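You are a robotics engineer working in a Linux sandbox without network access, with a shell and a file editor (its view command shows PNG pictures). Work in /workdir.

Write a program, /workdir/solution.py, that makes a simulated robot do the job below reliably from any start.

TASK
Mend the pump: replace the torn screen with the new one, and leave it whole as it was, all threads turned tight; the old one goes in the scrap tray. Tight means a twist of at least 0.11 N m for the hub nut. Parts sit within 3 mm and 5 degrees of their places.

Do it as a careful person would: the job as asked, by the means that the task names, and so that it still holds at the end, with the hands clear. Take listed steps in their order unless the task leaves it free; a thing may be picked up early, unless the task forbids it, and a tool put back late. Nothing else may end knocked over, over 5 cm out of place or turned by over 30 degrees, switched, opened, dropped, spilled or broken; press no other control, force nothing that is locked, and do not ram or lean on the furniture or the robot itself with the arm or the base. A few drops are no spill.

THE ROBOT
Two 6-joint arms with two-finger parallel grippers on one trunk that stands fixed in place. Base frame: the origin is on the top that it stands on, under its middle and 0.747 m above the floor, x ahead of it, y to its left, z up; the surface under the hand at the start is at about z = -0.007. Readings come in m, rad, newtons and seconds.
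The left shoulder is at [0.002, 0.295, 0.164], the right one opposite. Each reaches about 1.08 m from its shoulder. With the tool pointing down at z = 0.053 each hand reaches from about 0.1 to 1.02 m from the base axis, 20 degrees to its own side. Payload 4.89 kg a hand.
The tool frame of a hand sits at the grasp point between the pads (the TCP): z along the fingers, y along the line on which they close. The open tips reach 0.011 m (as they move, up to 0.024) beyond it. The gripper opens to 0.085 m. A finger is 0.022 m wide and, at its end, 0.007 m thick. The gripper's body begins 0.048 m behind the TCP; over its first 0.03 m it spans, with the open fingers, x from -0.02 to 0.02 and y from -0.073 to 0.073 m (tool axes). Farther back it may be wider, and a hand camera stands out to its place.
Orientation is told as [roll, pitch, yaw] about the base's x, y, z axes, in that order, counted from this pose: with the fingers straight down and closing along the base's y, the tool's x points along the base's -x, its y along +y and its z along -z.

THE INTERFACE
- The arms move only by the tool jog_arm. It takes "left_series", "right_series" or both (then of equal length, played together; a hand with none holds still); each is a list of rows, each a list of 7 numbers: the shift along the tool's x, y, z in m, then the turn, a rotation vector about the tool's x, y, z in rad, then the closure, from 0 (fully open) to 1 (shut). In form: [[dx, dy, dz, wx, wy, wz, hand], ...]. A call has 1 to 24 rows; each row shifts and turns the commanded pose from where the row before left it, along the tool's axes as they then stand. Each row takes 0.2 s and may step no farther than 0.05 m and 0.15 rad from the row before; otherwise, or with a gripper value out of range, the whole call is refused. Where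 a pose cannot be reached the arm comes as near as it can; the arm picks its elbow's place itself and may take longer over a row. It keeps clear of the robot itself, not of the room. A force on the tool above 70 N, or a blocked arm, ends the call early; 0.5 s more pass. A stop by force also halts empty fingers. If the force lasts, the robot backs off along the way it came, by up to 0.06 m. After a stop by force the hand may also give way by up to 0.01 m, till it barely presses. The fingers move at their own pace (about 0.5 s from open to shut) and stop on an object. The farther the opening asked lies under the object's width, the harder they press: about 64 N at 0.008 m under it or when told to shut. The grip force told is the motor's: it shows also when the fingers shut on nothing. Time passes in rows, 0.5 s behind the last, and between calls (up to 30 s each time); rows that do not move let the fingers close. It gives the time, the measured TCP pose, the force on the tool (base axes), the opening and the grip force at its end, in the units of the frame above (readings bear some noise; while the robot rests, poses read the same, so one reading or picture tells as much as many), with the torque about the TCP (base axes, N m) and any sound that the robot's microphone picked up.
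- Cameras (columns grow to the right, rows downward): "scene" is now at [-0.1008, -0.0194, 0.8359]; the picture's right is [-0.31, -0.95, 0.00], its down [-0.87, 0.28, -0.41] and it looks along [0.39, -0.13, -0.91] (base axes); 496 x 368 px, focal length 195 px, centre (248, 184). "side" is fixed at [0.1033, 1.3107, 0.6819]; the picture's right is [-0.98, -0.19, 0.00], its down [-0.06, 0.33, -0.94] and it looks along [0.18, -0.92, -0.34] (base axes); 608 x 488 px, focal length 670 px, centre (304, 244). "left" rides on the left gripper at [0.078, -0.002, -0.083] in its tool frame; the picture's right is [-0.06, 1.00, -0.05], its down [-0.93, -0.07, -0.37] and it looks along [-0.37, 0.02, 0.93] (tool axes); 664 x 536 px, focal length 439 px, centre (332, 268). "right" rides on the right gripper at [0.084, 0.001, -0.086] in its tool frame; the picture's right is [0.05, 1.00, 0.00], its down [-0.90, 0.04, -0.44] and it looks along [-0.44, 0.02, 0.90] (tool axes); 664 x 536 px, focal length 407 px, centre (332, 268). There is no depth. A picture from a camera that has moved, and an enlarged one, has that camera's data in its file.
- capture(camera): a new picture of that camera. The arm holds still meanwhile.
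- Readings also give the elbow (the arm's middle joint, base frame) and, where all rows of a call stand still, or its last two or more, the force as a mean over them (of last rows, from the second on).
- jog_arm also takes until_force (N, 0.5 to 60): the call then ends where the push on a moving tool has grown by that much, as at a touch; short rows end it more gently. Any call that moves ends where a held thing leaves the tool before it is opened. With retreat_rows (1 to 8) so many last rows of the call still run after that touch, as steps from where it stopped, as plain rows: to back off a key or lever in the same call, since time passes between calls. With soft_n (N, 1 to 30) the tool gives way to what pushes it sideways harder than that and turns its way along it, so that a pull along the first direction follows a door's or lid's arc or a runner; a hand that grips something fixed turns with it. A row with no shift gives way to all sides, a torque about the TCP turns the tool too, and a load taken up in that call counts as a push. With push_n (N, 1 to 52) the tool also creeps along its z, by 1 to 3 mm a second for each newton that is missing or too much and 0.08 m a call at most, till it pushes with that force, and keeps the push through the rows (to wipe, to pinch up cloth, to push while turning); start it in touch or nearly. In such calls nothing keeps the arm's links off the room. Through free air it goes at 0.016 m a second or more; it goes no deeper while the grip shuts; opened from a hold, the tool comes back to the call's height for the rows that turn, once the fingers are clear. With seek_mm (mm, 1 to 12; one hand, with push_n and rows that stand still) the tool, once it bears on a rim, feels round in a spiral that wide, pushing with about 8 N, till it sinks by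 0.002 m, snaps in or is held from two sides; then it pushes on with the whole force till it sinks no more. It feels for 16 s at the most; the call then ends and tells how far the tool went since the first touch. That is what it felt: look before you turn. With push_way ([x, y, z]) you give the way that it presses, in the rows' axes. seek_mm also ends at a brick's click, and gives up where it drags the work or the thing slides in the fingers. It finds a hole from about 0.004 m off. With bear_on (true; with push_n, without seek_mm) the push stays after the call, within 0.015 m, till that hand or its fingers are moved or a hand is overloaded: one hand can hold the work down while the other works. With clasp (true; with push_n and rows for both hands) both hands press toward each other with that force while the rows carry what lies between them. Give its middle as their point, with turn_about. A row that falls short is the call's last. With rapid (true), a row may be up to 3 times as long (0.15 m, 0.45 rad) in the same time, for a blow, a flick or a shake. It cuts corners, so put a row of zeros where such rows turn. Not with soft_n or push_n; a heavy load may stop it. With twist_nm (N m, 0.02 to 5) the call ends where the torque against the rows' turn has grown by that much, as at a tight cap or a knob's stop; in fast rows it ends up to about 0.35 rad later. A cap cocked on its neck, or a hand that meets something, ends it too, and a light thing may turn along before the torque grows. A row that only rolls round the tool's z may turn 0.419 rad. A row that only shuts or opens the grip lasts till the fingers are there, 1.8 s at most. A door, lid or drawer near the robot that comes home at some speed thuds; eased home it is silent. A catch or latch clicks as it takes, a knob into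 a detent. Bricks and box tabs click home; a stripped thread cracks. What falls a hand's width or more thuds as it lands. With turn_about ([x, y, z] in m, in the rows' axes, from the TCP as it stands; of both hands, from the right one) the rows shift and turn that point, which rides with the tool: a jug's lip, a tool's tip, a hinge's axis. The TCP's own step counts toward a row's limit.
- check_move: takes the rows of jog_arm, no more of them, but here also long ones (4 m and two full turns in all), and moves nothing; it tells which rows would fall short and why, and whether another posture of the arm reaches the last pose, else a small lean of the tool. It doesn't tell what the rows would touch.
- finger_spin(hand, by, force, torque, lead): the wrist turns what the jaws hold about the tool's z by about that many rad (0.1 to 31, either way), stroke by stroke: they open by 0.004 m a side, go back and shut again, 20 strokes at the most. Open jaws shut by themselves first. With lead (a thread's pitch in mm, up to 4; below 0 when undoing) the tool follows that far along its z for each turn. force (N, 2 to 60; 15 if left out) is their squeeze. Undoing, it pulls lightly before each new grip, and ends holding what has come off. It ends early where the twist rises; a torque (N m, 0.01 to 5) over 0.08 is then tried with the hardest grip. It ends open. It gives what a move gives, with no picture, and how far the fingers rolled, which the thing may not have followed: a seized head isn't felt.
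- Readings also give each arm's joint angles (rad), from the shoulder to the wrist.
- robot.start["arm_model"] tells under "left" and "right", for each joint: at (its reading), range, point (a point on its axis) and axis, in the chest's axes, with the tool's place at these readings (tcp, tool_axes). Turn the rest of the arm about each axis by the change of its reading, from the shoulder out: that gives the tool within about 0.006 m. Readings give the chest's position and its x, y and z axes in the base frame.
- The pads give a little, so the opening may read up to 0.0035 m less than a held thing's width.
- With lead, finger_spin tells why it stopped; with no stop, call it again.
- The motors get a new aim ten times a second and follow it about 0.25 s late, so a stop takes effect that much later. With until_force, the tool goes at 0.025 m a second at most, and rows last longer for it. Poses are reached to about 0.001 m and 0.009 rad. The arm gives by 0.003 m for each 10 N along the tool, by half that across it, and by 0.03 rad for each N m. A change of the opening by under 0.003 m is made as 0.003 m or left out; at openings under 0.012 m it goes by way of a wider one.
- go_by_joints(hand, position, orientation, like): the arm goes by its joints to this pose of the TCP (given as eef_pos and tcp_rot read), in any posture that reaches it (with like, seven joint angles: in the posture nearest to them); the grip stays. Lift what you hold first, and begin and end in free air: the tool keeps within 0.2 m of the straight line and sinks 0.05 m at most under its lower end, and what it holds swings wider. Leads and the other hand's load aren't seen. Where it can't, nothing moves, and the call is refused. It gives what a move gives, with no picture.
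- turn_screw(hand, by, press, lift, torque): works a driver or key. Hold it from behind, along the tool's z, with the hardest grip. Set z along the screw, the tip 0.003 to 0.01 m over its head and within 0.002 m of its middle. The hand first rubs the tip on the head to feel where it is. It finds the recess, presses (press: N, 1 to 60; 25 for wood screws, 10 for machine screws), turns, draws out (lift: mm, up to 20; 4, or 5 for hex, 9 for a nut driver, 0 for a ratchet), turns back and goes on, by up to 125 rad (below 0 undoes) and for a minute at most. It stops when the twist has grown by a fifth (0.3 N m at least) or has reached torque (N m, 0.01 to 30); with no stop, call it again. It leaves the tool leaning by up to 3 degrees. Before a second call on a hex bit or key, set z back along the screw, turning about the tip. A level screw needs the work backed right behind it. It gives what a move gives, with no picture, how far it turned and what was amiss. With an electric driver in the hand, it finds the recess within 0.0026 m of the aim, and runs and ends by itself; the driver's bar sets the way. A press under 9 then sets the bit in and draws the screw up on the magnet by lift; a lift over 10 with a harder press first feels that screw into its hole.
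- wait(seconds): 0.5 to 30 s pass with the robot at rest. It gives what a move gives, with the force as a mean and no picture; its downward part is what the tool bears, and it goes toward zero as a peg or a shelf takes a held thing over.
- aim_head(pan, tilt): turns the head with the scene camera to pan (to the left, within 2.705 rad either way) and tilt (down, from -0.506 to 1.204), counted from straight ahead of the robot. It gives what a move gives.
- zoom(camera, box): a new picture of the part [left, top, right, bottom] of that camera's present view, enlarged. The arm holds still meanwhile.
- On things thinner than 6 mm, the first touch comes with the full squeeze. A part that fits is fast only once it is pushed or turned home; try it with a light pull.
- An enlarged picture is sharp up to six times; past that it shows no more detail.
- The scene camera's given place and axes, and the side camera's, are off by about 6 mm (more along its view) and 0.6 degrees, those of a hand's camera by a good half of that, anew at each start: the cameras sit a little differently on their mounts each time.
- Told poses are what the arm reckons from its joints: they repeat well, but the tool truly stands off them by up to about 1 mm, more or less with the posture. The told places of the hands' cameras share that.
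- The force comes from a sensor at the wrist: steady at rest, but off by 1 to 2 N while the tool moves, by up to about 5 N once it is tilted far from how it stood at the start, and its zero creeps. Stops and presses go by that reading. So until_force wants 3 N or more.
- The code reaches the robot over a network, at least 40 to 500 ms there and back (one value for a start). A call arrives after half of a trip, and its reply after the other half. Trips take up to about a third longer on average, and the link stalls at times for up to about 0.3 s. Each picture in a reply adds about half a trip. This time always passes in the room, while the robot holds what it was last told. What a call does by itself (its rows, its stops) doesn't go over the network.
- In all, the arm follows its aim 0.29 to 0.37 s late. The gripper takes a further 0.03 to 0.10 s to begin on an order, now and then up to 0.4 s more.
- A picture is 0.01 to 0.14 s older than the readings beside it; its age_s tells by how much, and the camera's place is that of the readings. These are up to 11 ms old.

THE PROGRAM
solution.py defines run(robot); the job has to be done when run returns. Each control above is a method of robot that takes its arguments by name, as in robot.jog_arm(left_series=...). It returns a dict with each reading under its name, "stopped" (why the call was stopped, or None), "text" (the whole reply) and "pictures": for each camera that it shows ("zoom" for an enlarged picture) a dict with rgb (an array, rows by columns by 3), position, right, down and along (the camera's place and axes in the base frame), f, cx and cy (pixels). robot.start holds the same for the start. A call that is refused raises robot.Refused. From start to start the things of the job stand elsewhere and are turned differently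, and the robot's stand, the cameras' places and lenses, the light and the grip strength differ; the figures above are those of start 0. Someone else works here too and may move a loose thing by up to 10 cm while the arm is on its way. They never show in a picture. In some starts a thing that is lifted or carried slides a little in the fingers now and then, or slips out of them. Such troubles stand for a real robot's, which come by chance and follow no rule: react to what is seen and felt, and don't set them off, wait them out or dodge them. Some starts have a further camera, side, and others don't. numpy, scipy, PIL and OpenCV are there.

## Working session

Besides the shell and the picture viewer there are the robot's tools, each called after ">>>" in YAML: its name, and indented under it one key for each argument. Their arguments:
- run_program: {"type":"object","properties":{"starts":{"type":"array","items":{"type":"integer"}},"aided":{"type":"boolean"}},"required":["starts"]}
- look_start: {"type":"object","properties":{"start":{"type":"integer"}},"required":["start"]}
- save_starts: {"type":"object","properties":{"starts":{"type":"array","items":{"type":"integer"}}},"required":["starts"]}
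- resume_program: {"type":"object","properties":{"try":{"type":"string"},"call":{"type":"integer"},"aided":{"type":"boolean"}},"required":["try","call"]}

Start 0 reads:
clock: 0.0
left_eef_pos: [0.5593, 0.0429, 0.3411]
left_tcp_rot: [0.0, 0.0, 0.002]
left_contact_force: [0.0, 0.0, 0.0]
left_torque: [0.0, 0.0, 0.0]
left_width: 0.0851
left_grasp_force: 0.1
left_joint angles: [0.431, 0.286, 0.0, 1.257, 1.541, 1.571, 0.431]
left_elbow: [0.166, 0.364, 0.5718]
right_eef_pos: [0.5194, -0.3883, 0.3543]
right_tcp_rot: [0.0, 0.0, 0.002]
right_contact_force: [0.0, 0.0, 0.0]
right_torque: [0.0, 0.0, 0.0]
right_width: 0.0851
right_grasp_force: 0.0
right_joint angles: [-0.227, -0.122, 0.0, 1.665, 1.545, 1.571, -0.229]
right_elbow: [0.0119, -0.4021, 0.586]
chest position: [-0.0001, 0.0001, 0.1642]
chest axes: [[1.0, 0.0004, 0.0], [-0.0004, 1.0, 0.0], [0.0, 0.0, 1.0]]
head pan, tilt: [-0.316, 1.147]
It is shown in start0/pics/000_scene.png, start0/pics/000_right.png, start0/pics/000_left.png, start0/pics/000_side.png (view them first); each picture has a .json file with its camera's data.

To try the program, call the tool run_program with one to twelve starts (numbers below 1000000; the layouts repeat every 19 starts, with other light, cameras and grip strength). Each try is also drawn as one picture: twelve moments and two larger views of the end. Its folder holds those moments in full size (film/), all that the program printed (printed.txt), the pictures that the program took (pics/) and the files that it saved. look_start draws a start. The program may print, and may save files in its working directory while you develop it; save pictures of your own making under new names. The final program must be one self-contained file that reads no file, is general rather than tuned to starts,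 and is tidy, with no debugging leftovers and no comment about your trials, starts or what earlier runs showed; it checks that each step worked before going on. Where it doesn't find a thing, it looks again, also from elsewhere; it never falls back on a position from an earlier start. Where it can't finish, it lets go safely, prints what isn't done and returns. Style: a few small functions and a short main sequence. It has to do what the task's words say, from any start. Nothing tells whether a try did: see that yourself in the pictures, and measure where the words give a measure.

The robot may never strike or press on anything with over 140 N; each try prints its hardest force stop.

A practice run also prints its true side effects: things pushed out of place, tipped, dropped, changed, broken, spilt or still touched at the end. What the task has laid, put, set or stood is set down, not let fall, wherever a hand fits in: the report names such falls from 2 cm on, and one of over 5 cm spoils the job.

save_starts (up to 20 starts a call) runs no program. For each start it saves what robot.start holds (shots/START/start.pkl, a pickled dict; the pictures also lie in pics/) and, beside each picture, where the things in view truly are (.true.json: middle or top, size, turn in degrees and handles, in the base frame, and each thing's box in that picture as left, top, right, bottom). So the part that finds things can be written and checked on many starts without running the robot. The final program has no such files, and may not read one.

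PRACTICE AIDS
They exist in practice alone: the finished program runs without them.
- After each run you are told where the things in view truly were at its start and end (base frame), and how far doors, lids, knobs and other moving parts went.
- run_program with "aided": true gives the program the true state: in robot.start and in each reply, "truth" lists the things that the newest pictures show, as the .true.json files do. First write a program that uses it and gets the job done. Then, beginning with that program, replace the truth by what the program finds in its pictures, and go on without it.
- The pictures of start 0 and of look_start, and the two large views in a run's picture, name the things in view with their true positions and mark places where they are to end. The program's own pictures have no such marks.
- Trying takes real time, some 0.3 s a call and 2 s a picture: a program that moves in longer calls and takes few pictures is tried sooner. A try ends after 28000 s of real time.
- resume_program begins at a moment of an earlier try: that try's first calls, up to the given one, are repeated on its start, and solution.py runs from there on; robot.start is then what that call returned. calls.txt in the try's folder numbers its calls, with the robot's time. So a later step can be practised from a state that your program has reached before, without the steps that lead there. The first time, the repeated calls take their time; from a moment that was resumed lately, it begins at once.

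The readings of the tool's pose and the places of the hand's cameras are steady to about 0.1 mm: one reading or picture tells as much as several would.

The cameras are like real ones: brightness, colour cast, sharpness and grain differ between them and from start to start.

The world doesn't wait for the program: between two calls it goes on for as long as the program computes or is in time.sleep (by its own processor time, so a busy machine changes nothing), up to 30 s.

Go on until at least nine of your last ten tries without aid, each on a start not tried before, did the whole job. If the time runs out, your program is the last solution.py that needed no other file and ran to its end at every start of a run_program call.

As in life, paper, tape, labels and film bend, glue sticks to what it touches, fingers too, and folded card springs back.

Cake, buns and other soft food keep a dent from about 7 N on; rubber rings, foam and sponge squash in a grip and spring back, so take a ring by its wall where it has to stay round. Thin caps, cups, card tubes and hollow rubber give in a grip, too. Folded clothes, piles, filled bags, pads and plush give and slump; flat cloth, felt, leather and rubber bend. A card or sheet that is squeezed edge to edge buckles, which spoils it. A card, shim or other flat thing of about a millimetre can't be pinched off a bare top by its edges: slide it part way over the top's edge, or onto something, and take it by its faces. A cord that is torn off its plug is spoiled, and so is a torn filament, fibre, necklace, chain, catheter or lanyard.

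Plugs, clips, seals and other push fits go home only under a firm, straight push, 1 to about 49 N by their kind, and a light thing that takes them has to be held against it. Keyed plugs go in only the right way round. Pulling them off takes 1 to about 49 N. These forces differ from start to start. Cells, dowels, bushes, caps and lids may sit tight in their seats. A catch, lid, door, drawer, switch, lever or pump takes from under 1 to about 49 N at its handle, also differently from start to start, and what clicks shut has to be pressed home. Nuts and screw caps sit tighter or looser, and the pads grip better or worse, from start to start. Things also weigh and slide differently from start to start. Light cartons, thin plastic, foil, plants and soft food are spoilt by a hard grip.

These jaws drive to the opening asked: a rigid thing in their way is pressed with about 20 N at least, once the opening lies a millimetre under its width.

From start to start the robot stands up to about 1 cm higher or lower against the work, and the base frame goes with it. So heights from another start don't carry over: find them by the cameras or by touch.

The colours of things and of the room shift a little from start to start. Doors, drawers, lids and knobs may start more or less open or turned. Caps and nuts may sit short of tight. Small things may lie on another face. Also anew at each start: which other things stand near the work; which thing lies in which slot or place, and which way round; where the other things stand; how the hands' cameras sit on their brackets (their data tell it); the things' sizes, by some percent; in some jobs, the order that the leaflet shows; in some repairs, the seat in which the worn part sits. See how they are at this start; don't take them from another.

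```bash
cd /workdir; ls -laR . | head -50; cat start0/pics/*.json; nproc; free -g; python3 -V
```

```text
.:
total 16
drwxr-xr-x  4 agent agent 4096 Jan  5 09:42 .
drwxr-xr-x 22 root  root  4096 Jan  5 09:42 ..
drwxr-xr-x  2 agent agent 4096 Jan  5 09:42 pics
drwxr-xr-x  3 agent agent 4096 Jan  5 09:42 start0

./pics:
total 8
drwxr-xr-x 2 agent agent 4096 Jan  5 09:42 .
drwxr-xr-x 4 agent agent 4096 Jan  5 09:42 ..

./start0:
total 12
drwxr-xr-x 3 agent agent 4096 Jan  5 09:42 .
drwxr-xr-x 4 agent agent 4096 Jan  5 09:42 ..
drwxr-xr-x 2 agent agent 4096 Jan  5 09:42 pics

./start0/pics:
total 1556
drwxr-xr-x 2 agent agent   4096 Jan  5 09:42 .
drwxr-xr-x 3 agent agent   4096 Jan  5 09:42 ..
-rw-r--r-- 1 agent agent    195 Jan  1  1970 000_left.json
-rw-r--r-- 1 agent agent 454572 Jan  1  1970 000_left.png
-rw-r--r-- 1 agent agent    199 Jan  1  1970 000_right.json
-rw-r--r-- 1 agent agent 390818 Jan  1  1970 000_right.png
-rw-r--r-- 1 agent agent    201 Jan  1  1970 000_scene.json
-rw-r--r-- 1 agent agent 259205 Jan  1  1970 000_scene.png
-rw-r--r-- 1 agent agent    198 Jan  1  1970 000_side.json
-rw-r--r-- 1 agent agent 457349 Jan  1  1970 000_side.png
{"position": [0.4813, 0.0419, 0.4232], "right": [0.0536, 0.9975, 0.0464], "down": [0.9257, -0.067, 0.3722], "along": [0.3744, 0.023, -0.927], "f": 439.0, "cx": 332.0, "cy": 268.0, "age_s": 0.034}{"position": [0.4349, -0.3872, 0.4401], "right": [-0.0487, 0.9988, 0.0028], "down": [0.8962, 0.0425, 0.4416], "along": [0.4409, 0.0241, -0.8971], "f": 407.1, "cx": 332.0, "cy": 268.0, "age_s": 0.037}{"position": [-0.1008, -0.0194, 0.8359], "right": [-0.3101, -0.9507, 0.0], "down": [-0.8665, 0.2827, -0.4115], "along": [0.3912, -0.1276, -0.9114], "f": 194.6, "cx": 248.0, "cy": 184.0, "age_s": 0.024}{"position": [0.1033, 1.3107, 0.6819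], "right": [-0.9818, -0.1901, 0.0], "down": [-0.0648, 0.3346, -0.9401], "along": [0.1787, -0.923, -0.3408], "f": 670.4, "cx": 304.0, "cy": 244.0, "age_s": 0.091}2
               total        used        free      shared  buff/cache   available
Mem:               3           0           3           0           0           3
Swap:              0           0           0
Python 3.13.15
```

View /workdir/start0/pics/000_scene.png

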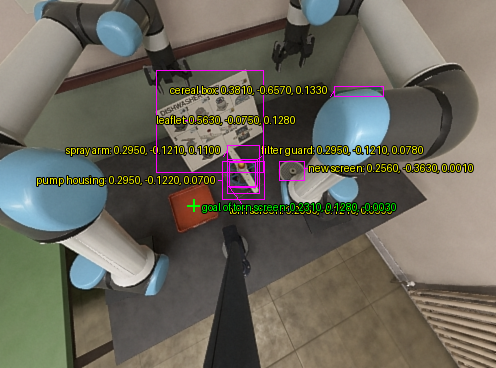

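View /workdir/start0/pics/000_right.png

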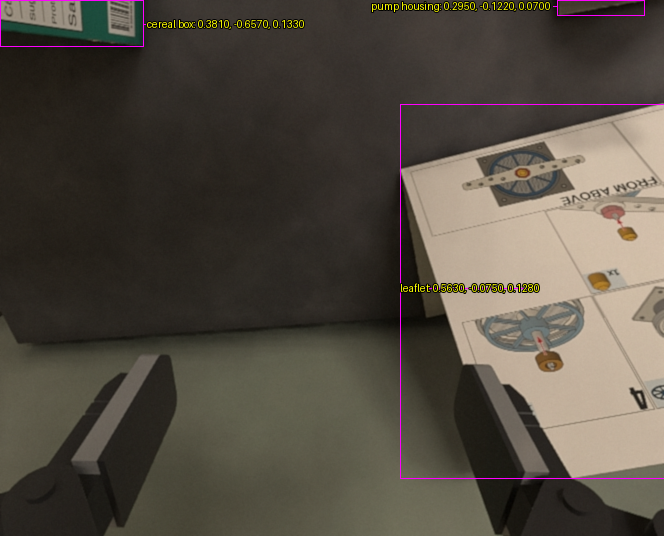

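View /workdir/start0/pics/000_left.png

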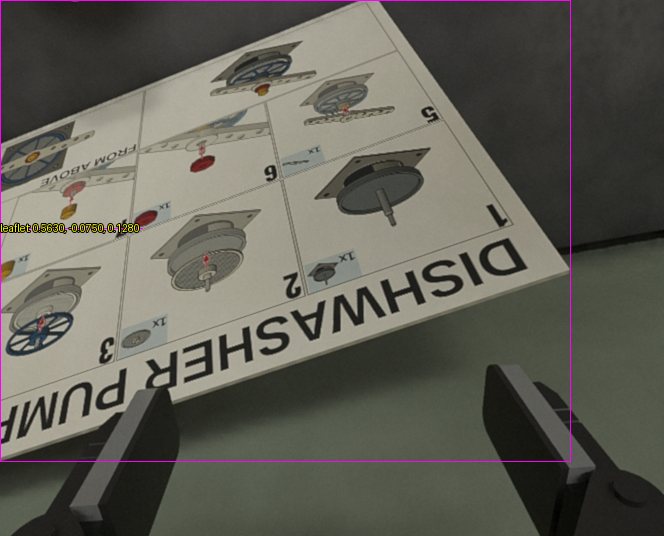

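View /workdir/start0/pics/000_side.png

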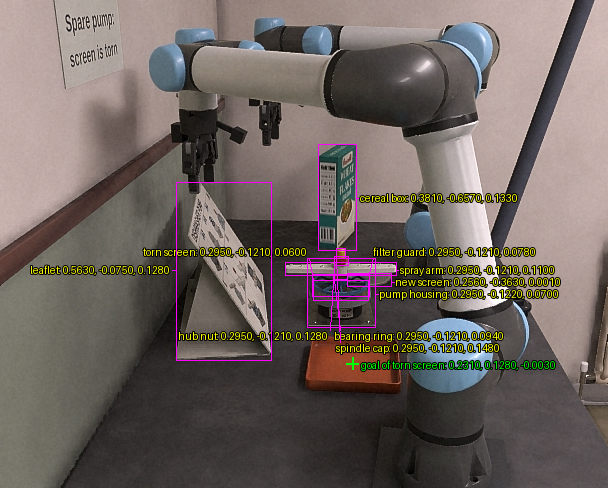

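>>> save_starts:
  starts: [0,1,2,3,4,5,6,7,8,9,10,11,12,13,14,15,16,17,18]

```text
shots/0: start.pkl, pics/000_scene.true.json, pics/000_right.true.json, pics/000_left.true.json, pics/000_side.true.json
shots/1: start.pkl, pics/000_scene.true.json, pics/000_right.true.json, pics/000_left.true.json, pics/000_side.true.json
shots/2: start.pkl, pics/000_scene.true.json, pics/000_right.true.json, pics/000_left.true.json, pics/000_side.true.json
shots/3: start.pkl, pics/000_scene.true.json, pics/000_right.true.json, pics/000_left.true.json, pics/000_side.true.json
shots/4: start.pkl, pics/000_scene.true.json, pics/000_right.true.json, pics/000_left.true.json, pics/000_side.true.json
shots/5: start.pkl, pics/000_scene.true.json, pics/000_right.true.json, pics/000_left.true.json, pics/000_side.true.json
shots/6: start.pkl, pics/000_scene.true.json, pics/000_right.true.json, pics/000_left.true.json, pics/000_side.true.json
shots/7: start.pkl, pics/000_scene.true.json, pics/000_right.true.json, pics/000_left.true.json, pics/000_side.true.json
shots/8: start.pkl, pics/000_scene.true.json, pics/000_right.true.json, pics/000_left.true.json, pics/000_side.true.json
shots/9: start.pkl, pics/000_scene.true.json, pics/000_right.true.json, pics/000_left.true.json, pics/000_side.true.json
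shots/10: start.pkl, pics/000_scene.true.json, pics/000_right.true.json, pics/000_left.true.json, pics/000_side.true.json
shots/11: start.pkl, pics/000_scene.true.json, pics/000_right.true.json, pics/000_left.true.json, pics/000_side.true.json
shots/12: start.pkl, pics/000_scene.true.json, pics/000_right.true.json, pics/000_left.true.json, pics/000_side.true.json
shots/13: start.pkl, pics/000_scene.true.json, pics/000_right.true.json, pics/000_left.true.json, pics/000_side.true.json
shots/14: start.pkl, pics/000_scene.true.json, pics/000_right.true.json, pics/000_left.true.json, pics/000_side.true.json
shots/15: start.pkl, pics/000_scene.true.json, pics/000_right.true.json, pics/000_left.true.json, pics/000_side.true.json
shots/16: start.pkl, pics/000_scene.true.json, pics/000_right.true.json, pics/000_left.true.json
shots/17: start.pkl, pics/000_scene.true.json, pics/000_right.true.json, pics/000_left.true.json, pics/000_side.true.json
shots/18: start.pkl, pics/000_scene.true.json, pics/000_right.true.json, pics/000_left.true.json, pics/000_side.true.json
```

```bash
cd /workdir; ls -R shots/0; for f in shots/0/pics/*.true.json; do echo $f; cat $f; echo; done; python3 -c "
import pickle
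s=pickle.load(open('shots/0/start.pkl','rb'))
for k,v in s.items():
    if k=='pictures':
        for c,p in v.items(): print(c,{a:(b.shape if hasattr(b,'shape') and a=='rgb' else b) for a,b in p.items()})
    else: print(k,repr(v))
"
```

```text
shots/0:
pics
start.pkl

shots/0/pics:
000_left.json
000_left.png
000_left.true.json
000_right.json
000_right.png
000_right.true.json
000_scene.json
000_scene.png
000_scene.true.json
000_side.json
000_side.png
000_side.true.json
shots/0/pics/000_left.true.json
{"time_s": 0.0, "things": [{"name": "pump housing", "centre": [0.295, -0.122, 0.07], "size": [0.152, 0.153, 0.154], "yaw": -169.0, "tilt": 0, "foot_top_z": [-0.007, 0.147]}, {"name": "new screen", "centre": [0.256, -0.363, 0.001], "size": [0.127, 0.127, 0.017], "yaw": 129.0, "tilt": 0, "foot_top_z": [-0.007, 0.01]}, {"name": "filter guard", "centre": [0.295, -0.121, 0.078], "size": [0.131, 0.131, 0.019], "yaw": -169.0, "tilt": 0, "foot_top_z": [0.068, 0.087]}, {"name": "bearing ring", "centre": [0.295, -0.121, 0.094], "size": [0.03, 0.03, 0.013], "yaw": -169.0, "tilt": 0, "foot_top_z": [0.087, 0.101]}, {"name": "spray arm", "centre": [0.295, -0.121, 0.11], "size": [0.256, 0.044, 0.019], "yaw": -169.0, "tilt": 0, "foot_top_z": [0.101, 0.12]}, {"name": "hub nut", "centre": [0.295, -0.121, 0.128], "size": [0.032, 0.032, 0.014], "yaw": -169.0, "tilt": 0, "foot_top_z": [0.12, 0.135]}, {"name": "spindle cap", "centre": [0.295, -0.121, 0.148], "size": [0.021, 0.021, 0.02], "yaw": -169.0, "tilt": 0, "foot_top_z": [0.138, 0.158]}, {"name": "torn screen", "centre": [0.295, -0.121, 0.06], "size": [0.127, 0.127, 0.017], "yaw": -169.0, "tilt": 0, "foot_top_z": [0.051, 0.068]}, {"name": "scrap tray", "top": [0.231, 0.128, -0.003], "size": [0.174, 0.174], "yaw": -84.0}, {"name": "leaflet",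 "centre": [0.563, -0.075, 0.128], "size": [0.429, 0.197, 0.271], "yaw": -73.0, "tilt": 0, "foot_top_z": [-0.007, 0.263], "box": [0, 0, 570, 461]}, {"name": "cereal box", "centre": [0.381, -0.657, 0.133], "size": [0.19, 0.06, 0.28], "yaw": -99.0, "tilt": 0, "foot_top_z": [-0.007, 0.273]}]}
shots/0/pics/000_right.true.json
{"time_s": 0.0, "things": [{"name": "pump housing", "centre": [0.295, -0.122, 0.07], "size": [0.152, 0.153, 0.154], "yaw": -169.0, "tilt": 0, "foot_top_z": [-0.007, 0.147], "box": [557, 0, 644, 15]}, {"name": "new screen", "centre": [0.256, -0.363, 0.001], "size": [0.127, 0.127, 0.017], "yaw": 129.0, "tilt": 0, "foot_top_z": [-0.007, 0.01]}, {"name": "filter guard", "centre": [0.295, -0.121, 0.078], "size": [0.131, 0.131, 0.019], "yaw": -169.0, "tilt": 0, "foot_top_z": [0.068, 0.087]}, {"name": "bearing ring", "centre": [0.295, -0.121, 0.094], "size": [0.03, 0.03, 0.013], "yaw": -169.0, "tilt": 0, "foot_top_z": [0.087, 0.101]}, {"name": "spray arm", "centre": [0.295, -0.121, 0.11], "size": [0.256, 0.044, 0.019], "yaw": -169.0, "tilt": 0, "foot_top_z": [0.101, 0.12]}, {"name": "hub nut", "centre": [0.295, -0.121, 0.128], "size": [0.032, 0.032, 0.014], "yaw": -169.0, "tilt": 0, "foot_top_z": [0.12, 0.135]}, {"name": "spindle cap", "centre": [0.295, -0.121, 0.148], "size": [0.021, 0.021, 0.02], "yaw": -169.0, "tilt": 0, "foot_top_z": [0.138, 0.158]}, {"name": "torn screen", "centre": [0.295, -0.121, 0.06], "size": [0.127, 0.127, 0.017], "yaw": -169.0, "tilt": 0, "foot_top_z": [0.051, 0.068]}, {"name": "scrap tray", "top": [0.231, 0.128, -0.003], "size": [0.174, 0.174], "yaw": -84.0}, {"name": "leaflet", "centre": [0.563, -0.075, 0.128], "size": [0.429, 0.197, 0.271], "yaw": -73.0, "tilt": 0, "foot_top_z": [-0.007, 0.263], "box": [400, 104, 664, 478]}, {"name":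 "cereal box", "centre": [0.381, -0.657, 0.133], "size": [0.19, 0.06, 0.28], "yaw": -99.0, "tilt": 0, "foot_top_z": [-0.007, 0.273], "box": [0, 0, 143, 46]}]}
shots/0/pics/000_scene.true.json
{"time_s": 0.0, "things": [{"name": "pump housing", "centre": [0.295, -0.122, 0.07], "size": [0.152, 0.153, 0.154], "yaw": -169.0, "tilt": 0, "foot_top_z": [-0.007, 0.147], "box": [222, 161, 264, 199]}, {"name": "new screen", "centre": [0.256, -0.363, 0.001], "size": [0.127, 0.127, 0.017], "yaw": 129.0, "tilt": 0, "foot_top_z": [-0.007, 0.01], "box": [279, 161, 304, 180]}, {"name": "filter guard", "centre": [0.295, -0.121, 0.078], "size": [0.131, 0.131, 0.019], "yaw": -169.0, "tilt": 0, "foot_top_z": [0.068, 0.087], "box": [227, 159, 257, 186]}, {"name": "bearing ring", "centre": [0.295, -0.121, 0.094], "size": [0.03, 0.03, 0.013], "yaw": -169.0, "tilt": 0, "foot_top_z": [0.087, 0.101]}, {"name": "spray arm", "centre": [0.295, -0.121, 0.11], "size": [0.256, 0.044, 0.019], "yaw": -169.0, "tilt": 0, "foot_top_z": [0.101, 0.12], "box": [227, 145, 259, 193]}, {"name": "hub nut", "centre": [0.295, -0.121, 0.128], "size": [0.032, 0.032, 0.014], "yaw": -169.0, "tilt": 0, "foot_top_z": [0.12, 0.135]}, {"name": "spindle cap", "centre": [0.295, -0.121, 0.148], "size": [0.021, 0.021, 0.02], "yaw": -169.0, "tilt": 0, "foot_top_z": [0.138, 0.158]}, {"name": "torn screen", "centre": [0.295, -0.121, 0.06], "size": [0.127, 0.127, 0.017], "yaw": -169.0, "tilt": 0, "foot_top_z": [0.051, 0.068], "box": [229, 162, 255, 187]}, {"name": "scrap tray", "top": [0.231, 0.128, -0.003], "size": [0.174, 0.174], "yaw": -84.0}, {"name": "leaflet", "centre": [0.563, -0.075, 0.128], "size": [0.429, 0.197, 0.271], "yaw": -73.0, "tilt": 0, "foot_top_z": [-0.007, 0.263], "box": [156, 70, 263, 172]}, {"name": "cereal box",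 "centre": [0.381, -0.657, 0.133], "size": [0.19, 0.06, 0.28], "yaw": -99.0, "tilt": 0, "foot_top_z": [-0.007, 0.273], "box": [334, 86, 383, 96]}]}
shots/0/pics/000_side.true.json
{"time_s": 0.0, "things": [{"name": "pump housing", "centre": [0.295, -0.122, 0.07], "size": [0.152, 0.153, 0.154], "yaw": -169.0, "tilt": 0, "foot_top_z": [-0.007, 0.147], "box": [307, 258, 375, 327]}, {"name": "new screen", "centre": [0.256, -0.363, 0.001], "size": [0.127, 0.127, 0.017], "yaw": 129.0, "tilt": 0, "foot_top_z": [-0.007, 0.01], "box": [347, 273, 391, 286]}, {"name": "filter guard", "centre": [0.295, -0.121, 0.078], "size": [0.131, 0.131, 0.019], "yaw": -169.0, "tilt": 0, "foot_top_z": [0.068, 0.087], "box": [312, 274, 369, 296]}, {"name": "bearing ring", "centre": [0.295, -0.121, 0.094], "size": [0.03, 0.03, 0.013], "yaw": -169.0, "tilt": 0, "foot_top_z": [0.087, 0.101], "box": [334, 274, 347, 279]}, {"name": "spray arm", "centre": [0.295, -0.121, 0.11], "size": [0.256, 0.044, 0.019], "yaw": -169.0, "tilt": 0, "foot_top_z": [0.101, 0.12], "box": [285, 262, 396, 275]}, {"name": "hub nut", "centre": [0.295, -0.121, 0.128], "size": [0.032, 0.032, 0.014], "yaw": -169.0, "tilt": 0, "foot_top_z": [0.12, 0.135], "box": [334, 256, 348, 265]}, {"name": "spindle cap", "centre": [0.295, -0.121, 0.148], "size": [0.021, 0.021, 0.02], "yaw": -169.0, "tilt": 0, "foot_top_z": [0.138, 0.158], "box": [336, 248, 345, 258]}, {"name": "torn screen", "centre": [0.295, -0.121, 0.06], "size": [0.127, 0.127, 0.017], "yaw": -169.0, "tilt": 0, "foot_top_z": [0.051, 0.068], "box": [313, 280, 368, 300]}, {"name": "scrap tray", "top": [0.231, 0.128, -0.003], "size": [0.174, 0.174], "yaw": -84.0}, {"name": "leaflet", "centre": [0.563, -0.075, 0.128], "size": [0.429, 0.197, 0.271], "yaw": -73.0, "tilt": 0, "foot_top_z":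 [-0.007, 0.263], "box": [176, 182, 271, 360]}, {"name": "cereal box", "centre": [0.381, -0.657, 0.133], "size": [0.19, 0.06, 0.28], "yaw": -99.0, "tilt": 0, "foot_top_z": [-0.007, 0.273], "box": [318, 144, 356, 250]}]}
stopped None
text 'clock: 0.0\nleft_eef_pos: [0.5593, 0.0429, 0.3411]\nleft_tcp_rot: [0.0, 0.0, 0.002]\nleft_contact_force: [0.0, 0.0, 0.0]\nleft_torque: [0.0, 0.0, 0.0]\nleft_width: 0.0851\nleft_grasp_force: 0.1\nleft_joint angles: [0.431, 0.286, 0.0, 1.257, 1.541, 1.571, 0.431]\nleft_elbow: [0.166, 0.364, 0.5718]\nright_eef_pos: [0.5194, -0.3883, 0.3543]\nright_tcp_rot: [0.0, 0.0, 0.002]\nright_contact_force: [0.0, 0.0, 0.0]\nright_torque: [0.0, 0.0, 0.0]\nright_width: 0.0851\nright_grasp_force: 0.0\nright_joint angles: [-0.227, -0.122, 0.0, 1.665, 1.545, 1.571, -0.229]\nright_elbow: [0.0119, -0.4021, 0.586]\nchest position: [-0.0001, 0.0001, 0.1642]\nchest axes: [[1.0, 0.0004, 0.0], [-0.0004, 1.0, 0.0], [0.0, 0.0, 1.0]]\nhead pan, tilt: [-0.316, 1.147]'
clock 0.0
left_eef_pos [0.5593, 0.0429, 0.3411]
left_tcp_rot [0.0, 0.0, 0.002]
left_contact_force [0.0, 0.0, 0.0]
left_torque [0.0, 0.0, 0.0]
left_width 0.0851
left_grasp_force 0.1
left_joint angles [0.431, 0.286, 0.0, 1.257, 1.541, 1.571, 0.431]
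left_elbow [0.166, 0.364, 0.5718]
right_eef_pos [0.5194, -0.3883, 0.3543]
right_tcp_rot [0.0, 0.0, 0.002]
right_contact_force [0.0, 0.0, 0.0]
right_torque [0.0, 0.0, 0.0]
right_width 0.0851
right_grasp_force 0.0
right_joint angles [-0.227, -0.122, 0.0, 1.665, 1.545, 1.571, -0.229]
right_elbow [0.0119, -0.4021, 0.586]
chest position [-0.0001, 0.0001, 0.1642]
chest axes [[1.0, 0.0004, 0.0], [-0.0004, 1.0, 0.0], [0.0, 0.0, 1.0]]
head pan, tilt [-0.316, 1.147]
scene {'position': array([-0.1008, -0.0194,  0.8359]), 'right': array([-0.3101, -0.9507,  0.    ]), 'down': array([-0.8665,  0.2827, -0.4115]), 'along': array([ 0.3912, -0.1276, -0.9114]), 'f': 194.6, 'cx': 248.0, 'cy': 184.0, 'age_s': 0.024, 'rgb': (368, 496, 3)}
right {'position': array([ 0.4349, -0.3872,  0.4401]), 'right': array([-0.0487,  0.9988,  0.0028]), 'down': array([0.8962, 0.0425, 0.4416]), 'along': array([ 0.4409,  0.0241, -0.8971]), 'f': 407.1, 'cx': 332.0, 'cy': 268.0, 'age_s': 0.037, 'rgb': (536, 664, 3)}
left {'position': array([0.4813, 0.0419, 0.4232]), 'right': array([0.0536, 0.9975, 0.0464]), 'down': array([ 0.9257, -0.067 ,  0.3722]), 'along': array([ 0.3744,  0.023 , -0.927 ]), 'f': 439.0, 'cx': 332.0, 'cy': 268.0, 'age_s': 0.034, 'rgb': (536, 664, 3)}
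side {'position': array([0.1033, 1.3107, 0.6819]), 'right': array([-0.9818, -0.1901,  0.    ]), 'down': array([-0.0648,  0.3346, -0.9401]), 'along': array([ 0.1787, -0.923 , -0.3408]), 'f': 670.4, 'cx': 304.0, 'cy': 244.0, 'age_s': 0.091, 'rgb': (488, 608, 3)}
arm_model {'left': {'at': [0.4311, 0.28554, 0.0, 1.25594, 1.54095, 1.57045, 0.43162], 'range': [[-2.96706, 2.96706], [-1.65806, 1.95477], [0.0, 0.0], [0.03491, 2.86234], [-1.15192, 4.76475], [-2.96706, 2.96706], [-3.05433, 3.05433]], 'point': [[0.06, 0.42, 0.0], [0.0023, 0.2946, 0.0], [0.0023, 0.2946, 0.0], [0.1658, 0.3636, 0.4078], [0.5218, 0.1999, 0.4193], [0.4687, 0.0845, 0.4193], [0.5595, 0.0427, 0.3193]], 'axis': [[0.0, 0.0, -1.0], [0.4179, 0.9085, 0.0], [0.0, 0.0, 0.0], [0.4179, 0.9085, 0.0], [-0.4179, -0.9085, 0.0], [0.9085, -0.4179, -0.0005], [0.0006, 0.0001, 1.0]], 'slides': [False, False, False, False, False, False, False], 'tcp': [0.5594, 0.0427, 0.1772], 'tool_axes': [[-1.0, -0.0005, 0.0006], [-0.0005, 1.0, -0.0001], [-0.0006, -0.0001, -1.0]]}, 'right': {'at': [-0.22707, -0.12147, 0.0, 1.66557, 1.54479, 1.57062, -0.22794], 'range': [[-2.96706, 2.96706], [-1.65806, 1.95477], [0.0, 0.0], [0.03491, 2.86234], [-1.15192, 4.76475], [-2.96706, 2.96706], [-3.05433, 3.05433]], 'point': [[0.06, -0.42, 0.0], [0.0911, -0.2855, 0.0], [0.0911, -0.2855, 0.0], [0.0114, -0.4016, 0.4219], [0.3932, -0.4898, 0.4323], [0.4218, -0.3661, 0.4323], [0.5193, -0.3886, 0.3324]], 'axis': [[0.0, 0.0, 1.0], [0.2252, 0.9743, 0.0], [0.0, 0.0, 0.0], [0.2252, 0.9743, 0.0], [-0.2252, -0.9743, 0.0], [-0.9743, 0.2252, -0.0005], [0.0005, 0.0001, -1.0]], 'slides': [False, False, False, False, False, False, False], 'tcp': [0.5194, -0.3886, 0.1903], 'tool_axes': [[-1.0, -0.0009, -0.0005], [-0.0009, 1.0, 0.0001], [0.0005, 0.0001, -1.0]]}}
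```

```bash
cd /workdir; cat > tab.py <<'E'
import json,pickle,sys,glob
for s in range(19):
    T=json.load(open(f'shots/{s}/pics/000_scene.true.json'))['things']
    S=pickle.load(open(f'shots/{s}/start.pkl','rb'))
    print('==',s,S['left_eef_pos'],S['right_eef_pos'],S['head pan, tilt'],S['chest position'], [ (c,p['f'],p['rgb'].shape) for c,p in S['pictures'].items()])
    for t in T:
        print('   ',t['name'].ljust(14),t.get('centre',t.get('top')),t['size'],t['yaw'],t.get('tilt'),t.get('foot_top_z'))
E
python3 tab.py
python3 -c "
from PIL import Image
ims=[Image.open(f'shots/{s}/pics/000_scene.png') for s in range(19)]
for k in range(2):
    W=Image.new('RGB',(496*4,368*3))
    for i,im in enumerate(ims[k*12:k*12+12]): W.paste(im,((i%4)*496,(i//4)*368))
    W.save(f'm_scene{k}.png')
"
```

```text
== 0 [0.5593, 0.0429, 0.3411] [0.5194, -0.3883, 0.3543] [-0.316, 1.147] [-0.0001, 0.0001, 0.1642] [('scene', 194.6, (368, 496, 3)), ('right', 407.1, (536, 664, 3)), ('left', 439.0, (536, 664, 3)), ('side', 670.4, (488, 608, 3))]
    pump housing   [0.295, -0.122, 0.07] [0.152, 0.153, 0.154] -169.0 0 [-0.007, 0.147]
    new screen     [0.256, -0.363, 0.001] [0.127, 0.127, 0.017] 129.0 0 [-0.007, 0.01]
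    filter guard   [0.295, -0.121, 0.078] [0.131, 0.131, 0.019] -169.0 0 [0.068, 0.087]
    bearing ring   [0.295, -0.121, 0.094] [0.03, 0.03, 0.013] -169.0 0 [0.087, 0.101]
    spray arm      [0.295, -0.121, 0.11] [0.256, 0.044, 0.019] -169.0 0 [0.101, 0.12]
    hub nut        [0.295, -0.121, 0.128] [0.032, 0.032, 0.014] -169.0 0 [0.12, 0.135]
    spindle cap    [0.295, -0.121, 0.148] [0.021, 0.021, 0.02] -169.0 0 [0.138, 0.158]
    torn screen    [0.295, -0.121, 0.06] [0.127, 0.127, 0.017] -169.0 0 [0.051, 0.068]
    scrap tray     [0.231, 0.128, -0.003] [0.174, 0.174] -84.0 None None
    leaflet        [0.563, -0.075, 0.128] [0.429, 0.197, 0.271] -73.0 0 [-0.007, 0.263]
    cereal box     [0.381, -0.657, 0.133] [0.19, 0.06, 0.28] -99.0 0 [-0.007, 0.273]
== 1 [0.5998, 0.3047, 0.3681] [0.3708, -0.1144, 0.4468] [-0.08, 1.168] [0.0001, -0.0, 0.164] [('scene', 230.7, (368, 496, 3)), ('right', 486.9, (536, 664, 3)), ('left', 467.6, (536, 664, 3)), ('side', 670.4, (488, 608, 3))]
    pump housing   [0.275, 0.004, 0.085] [0.169, 0.171, 0.172] 128.0 0 [-0.002, 0.171]
    new screen     [0.203, -0.276, 0.008] [0.142, 0.142, 0.019] -150.0 0 [-0.002, 0.017]
    filter guard   [0.275, 0.005, 0.093] [0.146, 0.146, 0.021] 128.0 0 [0.083, 0.104]
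    spray arm      [0.275, 0.005, 0.129] [0.285, 0.049, 0.021] 128.0 0 [0.119, 0.14]
    hub nut        [0.275, 0.005, 0.151] [0.036, 0.036, 0.016] -162.0 0 [0.143, 0.158]
    spindle cap    [0.275, 0.005, 0.171] [0.023, 0.023, 0.022] 128.0 0 [0.16, 0.182]
    torn screen    [0.275, 0.005, 0.073] [0.142, 0.142, 0.019] 128.0 0 [0.064, 0.083]
    scrap tray     [0.124, 0.187, 0.002] [0.174, 0.174] 94.0 None None
    honey jar      [0.379, -0.256, 0.046] [0.068, 0.068, 0.095] -110.0 0 [-0.002, 0.093]Traceback (most recent call last):
  File "/workdir/tab.py", line 5, in <module>
    print('==',s,S['left_eef_pos'],S['right_eef_pos'],S['head pan, tilt'],S['chest position'], [ (c,p['f'],p['rgb'].shape) for c,p in S['pictures'].items()])
                                                      ~^^^^^^^^^^^^^^^^^^
KeyError: 'head pan, tilt'
```

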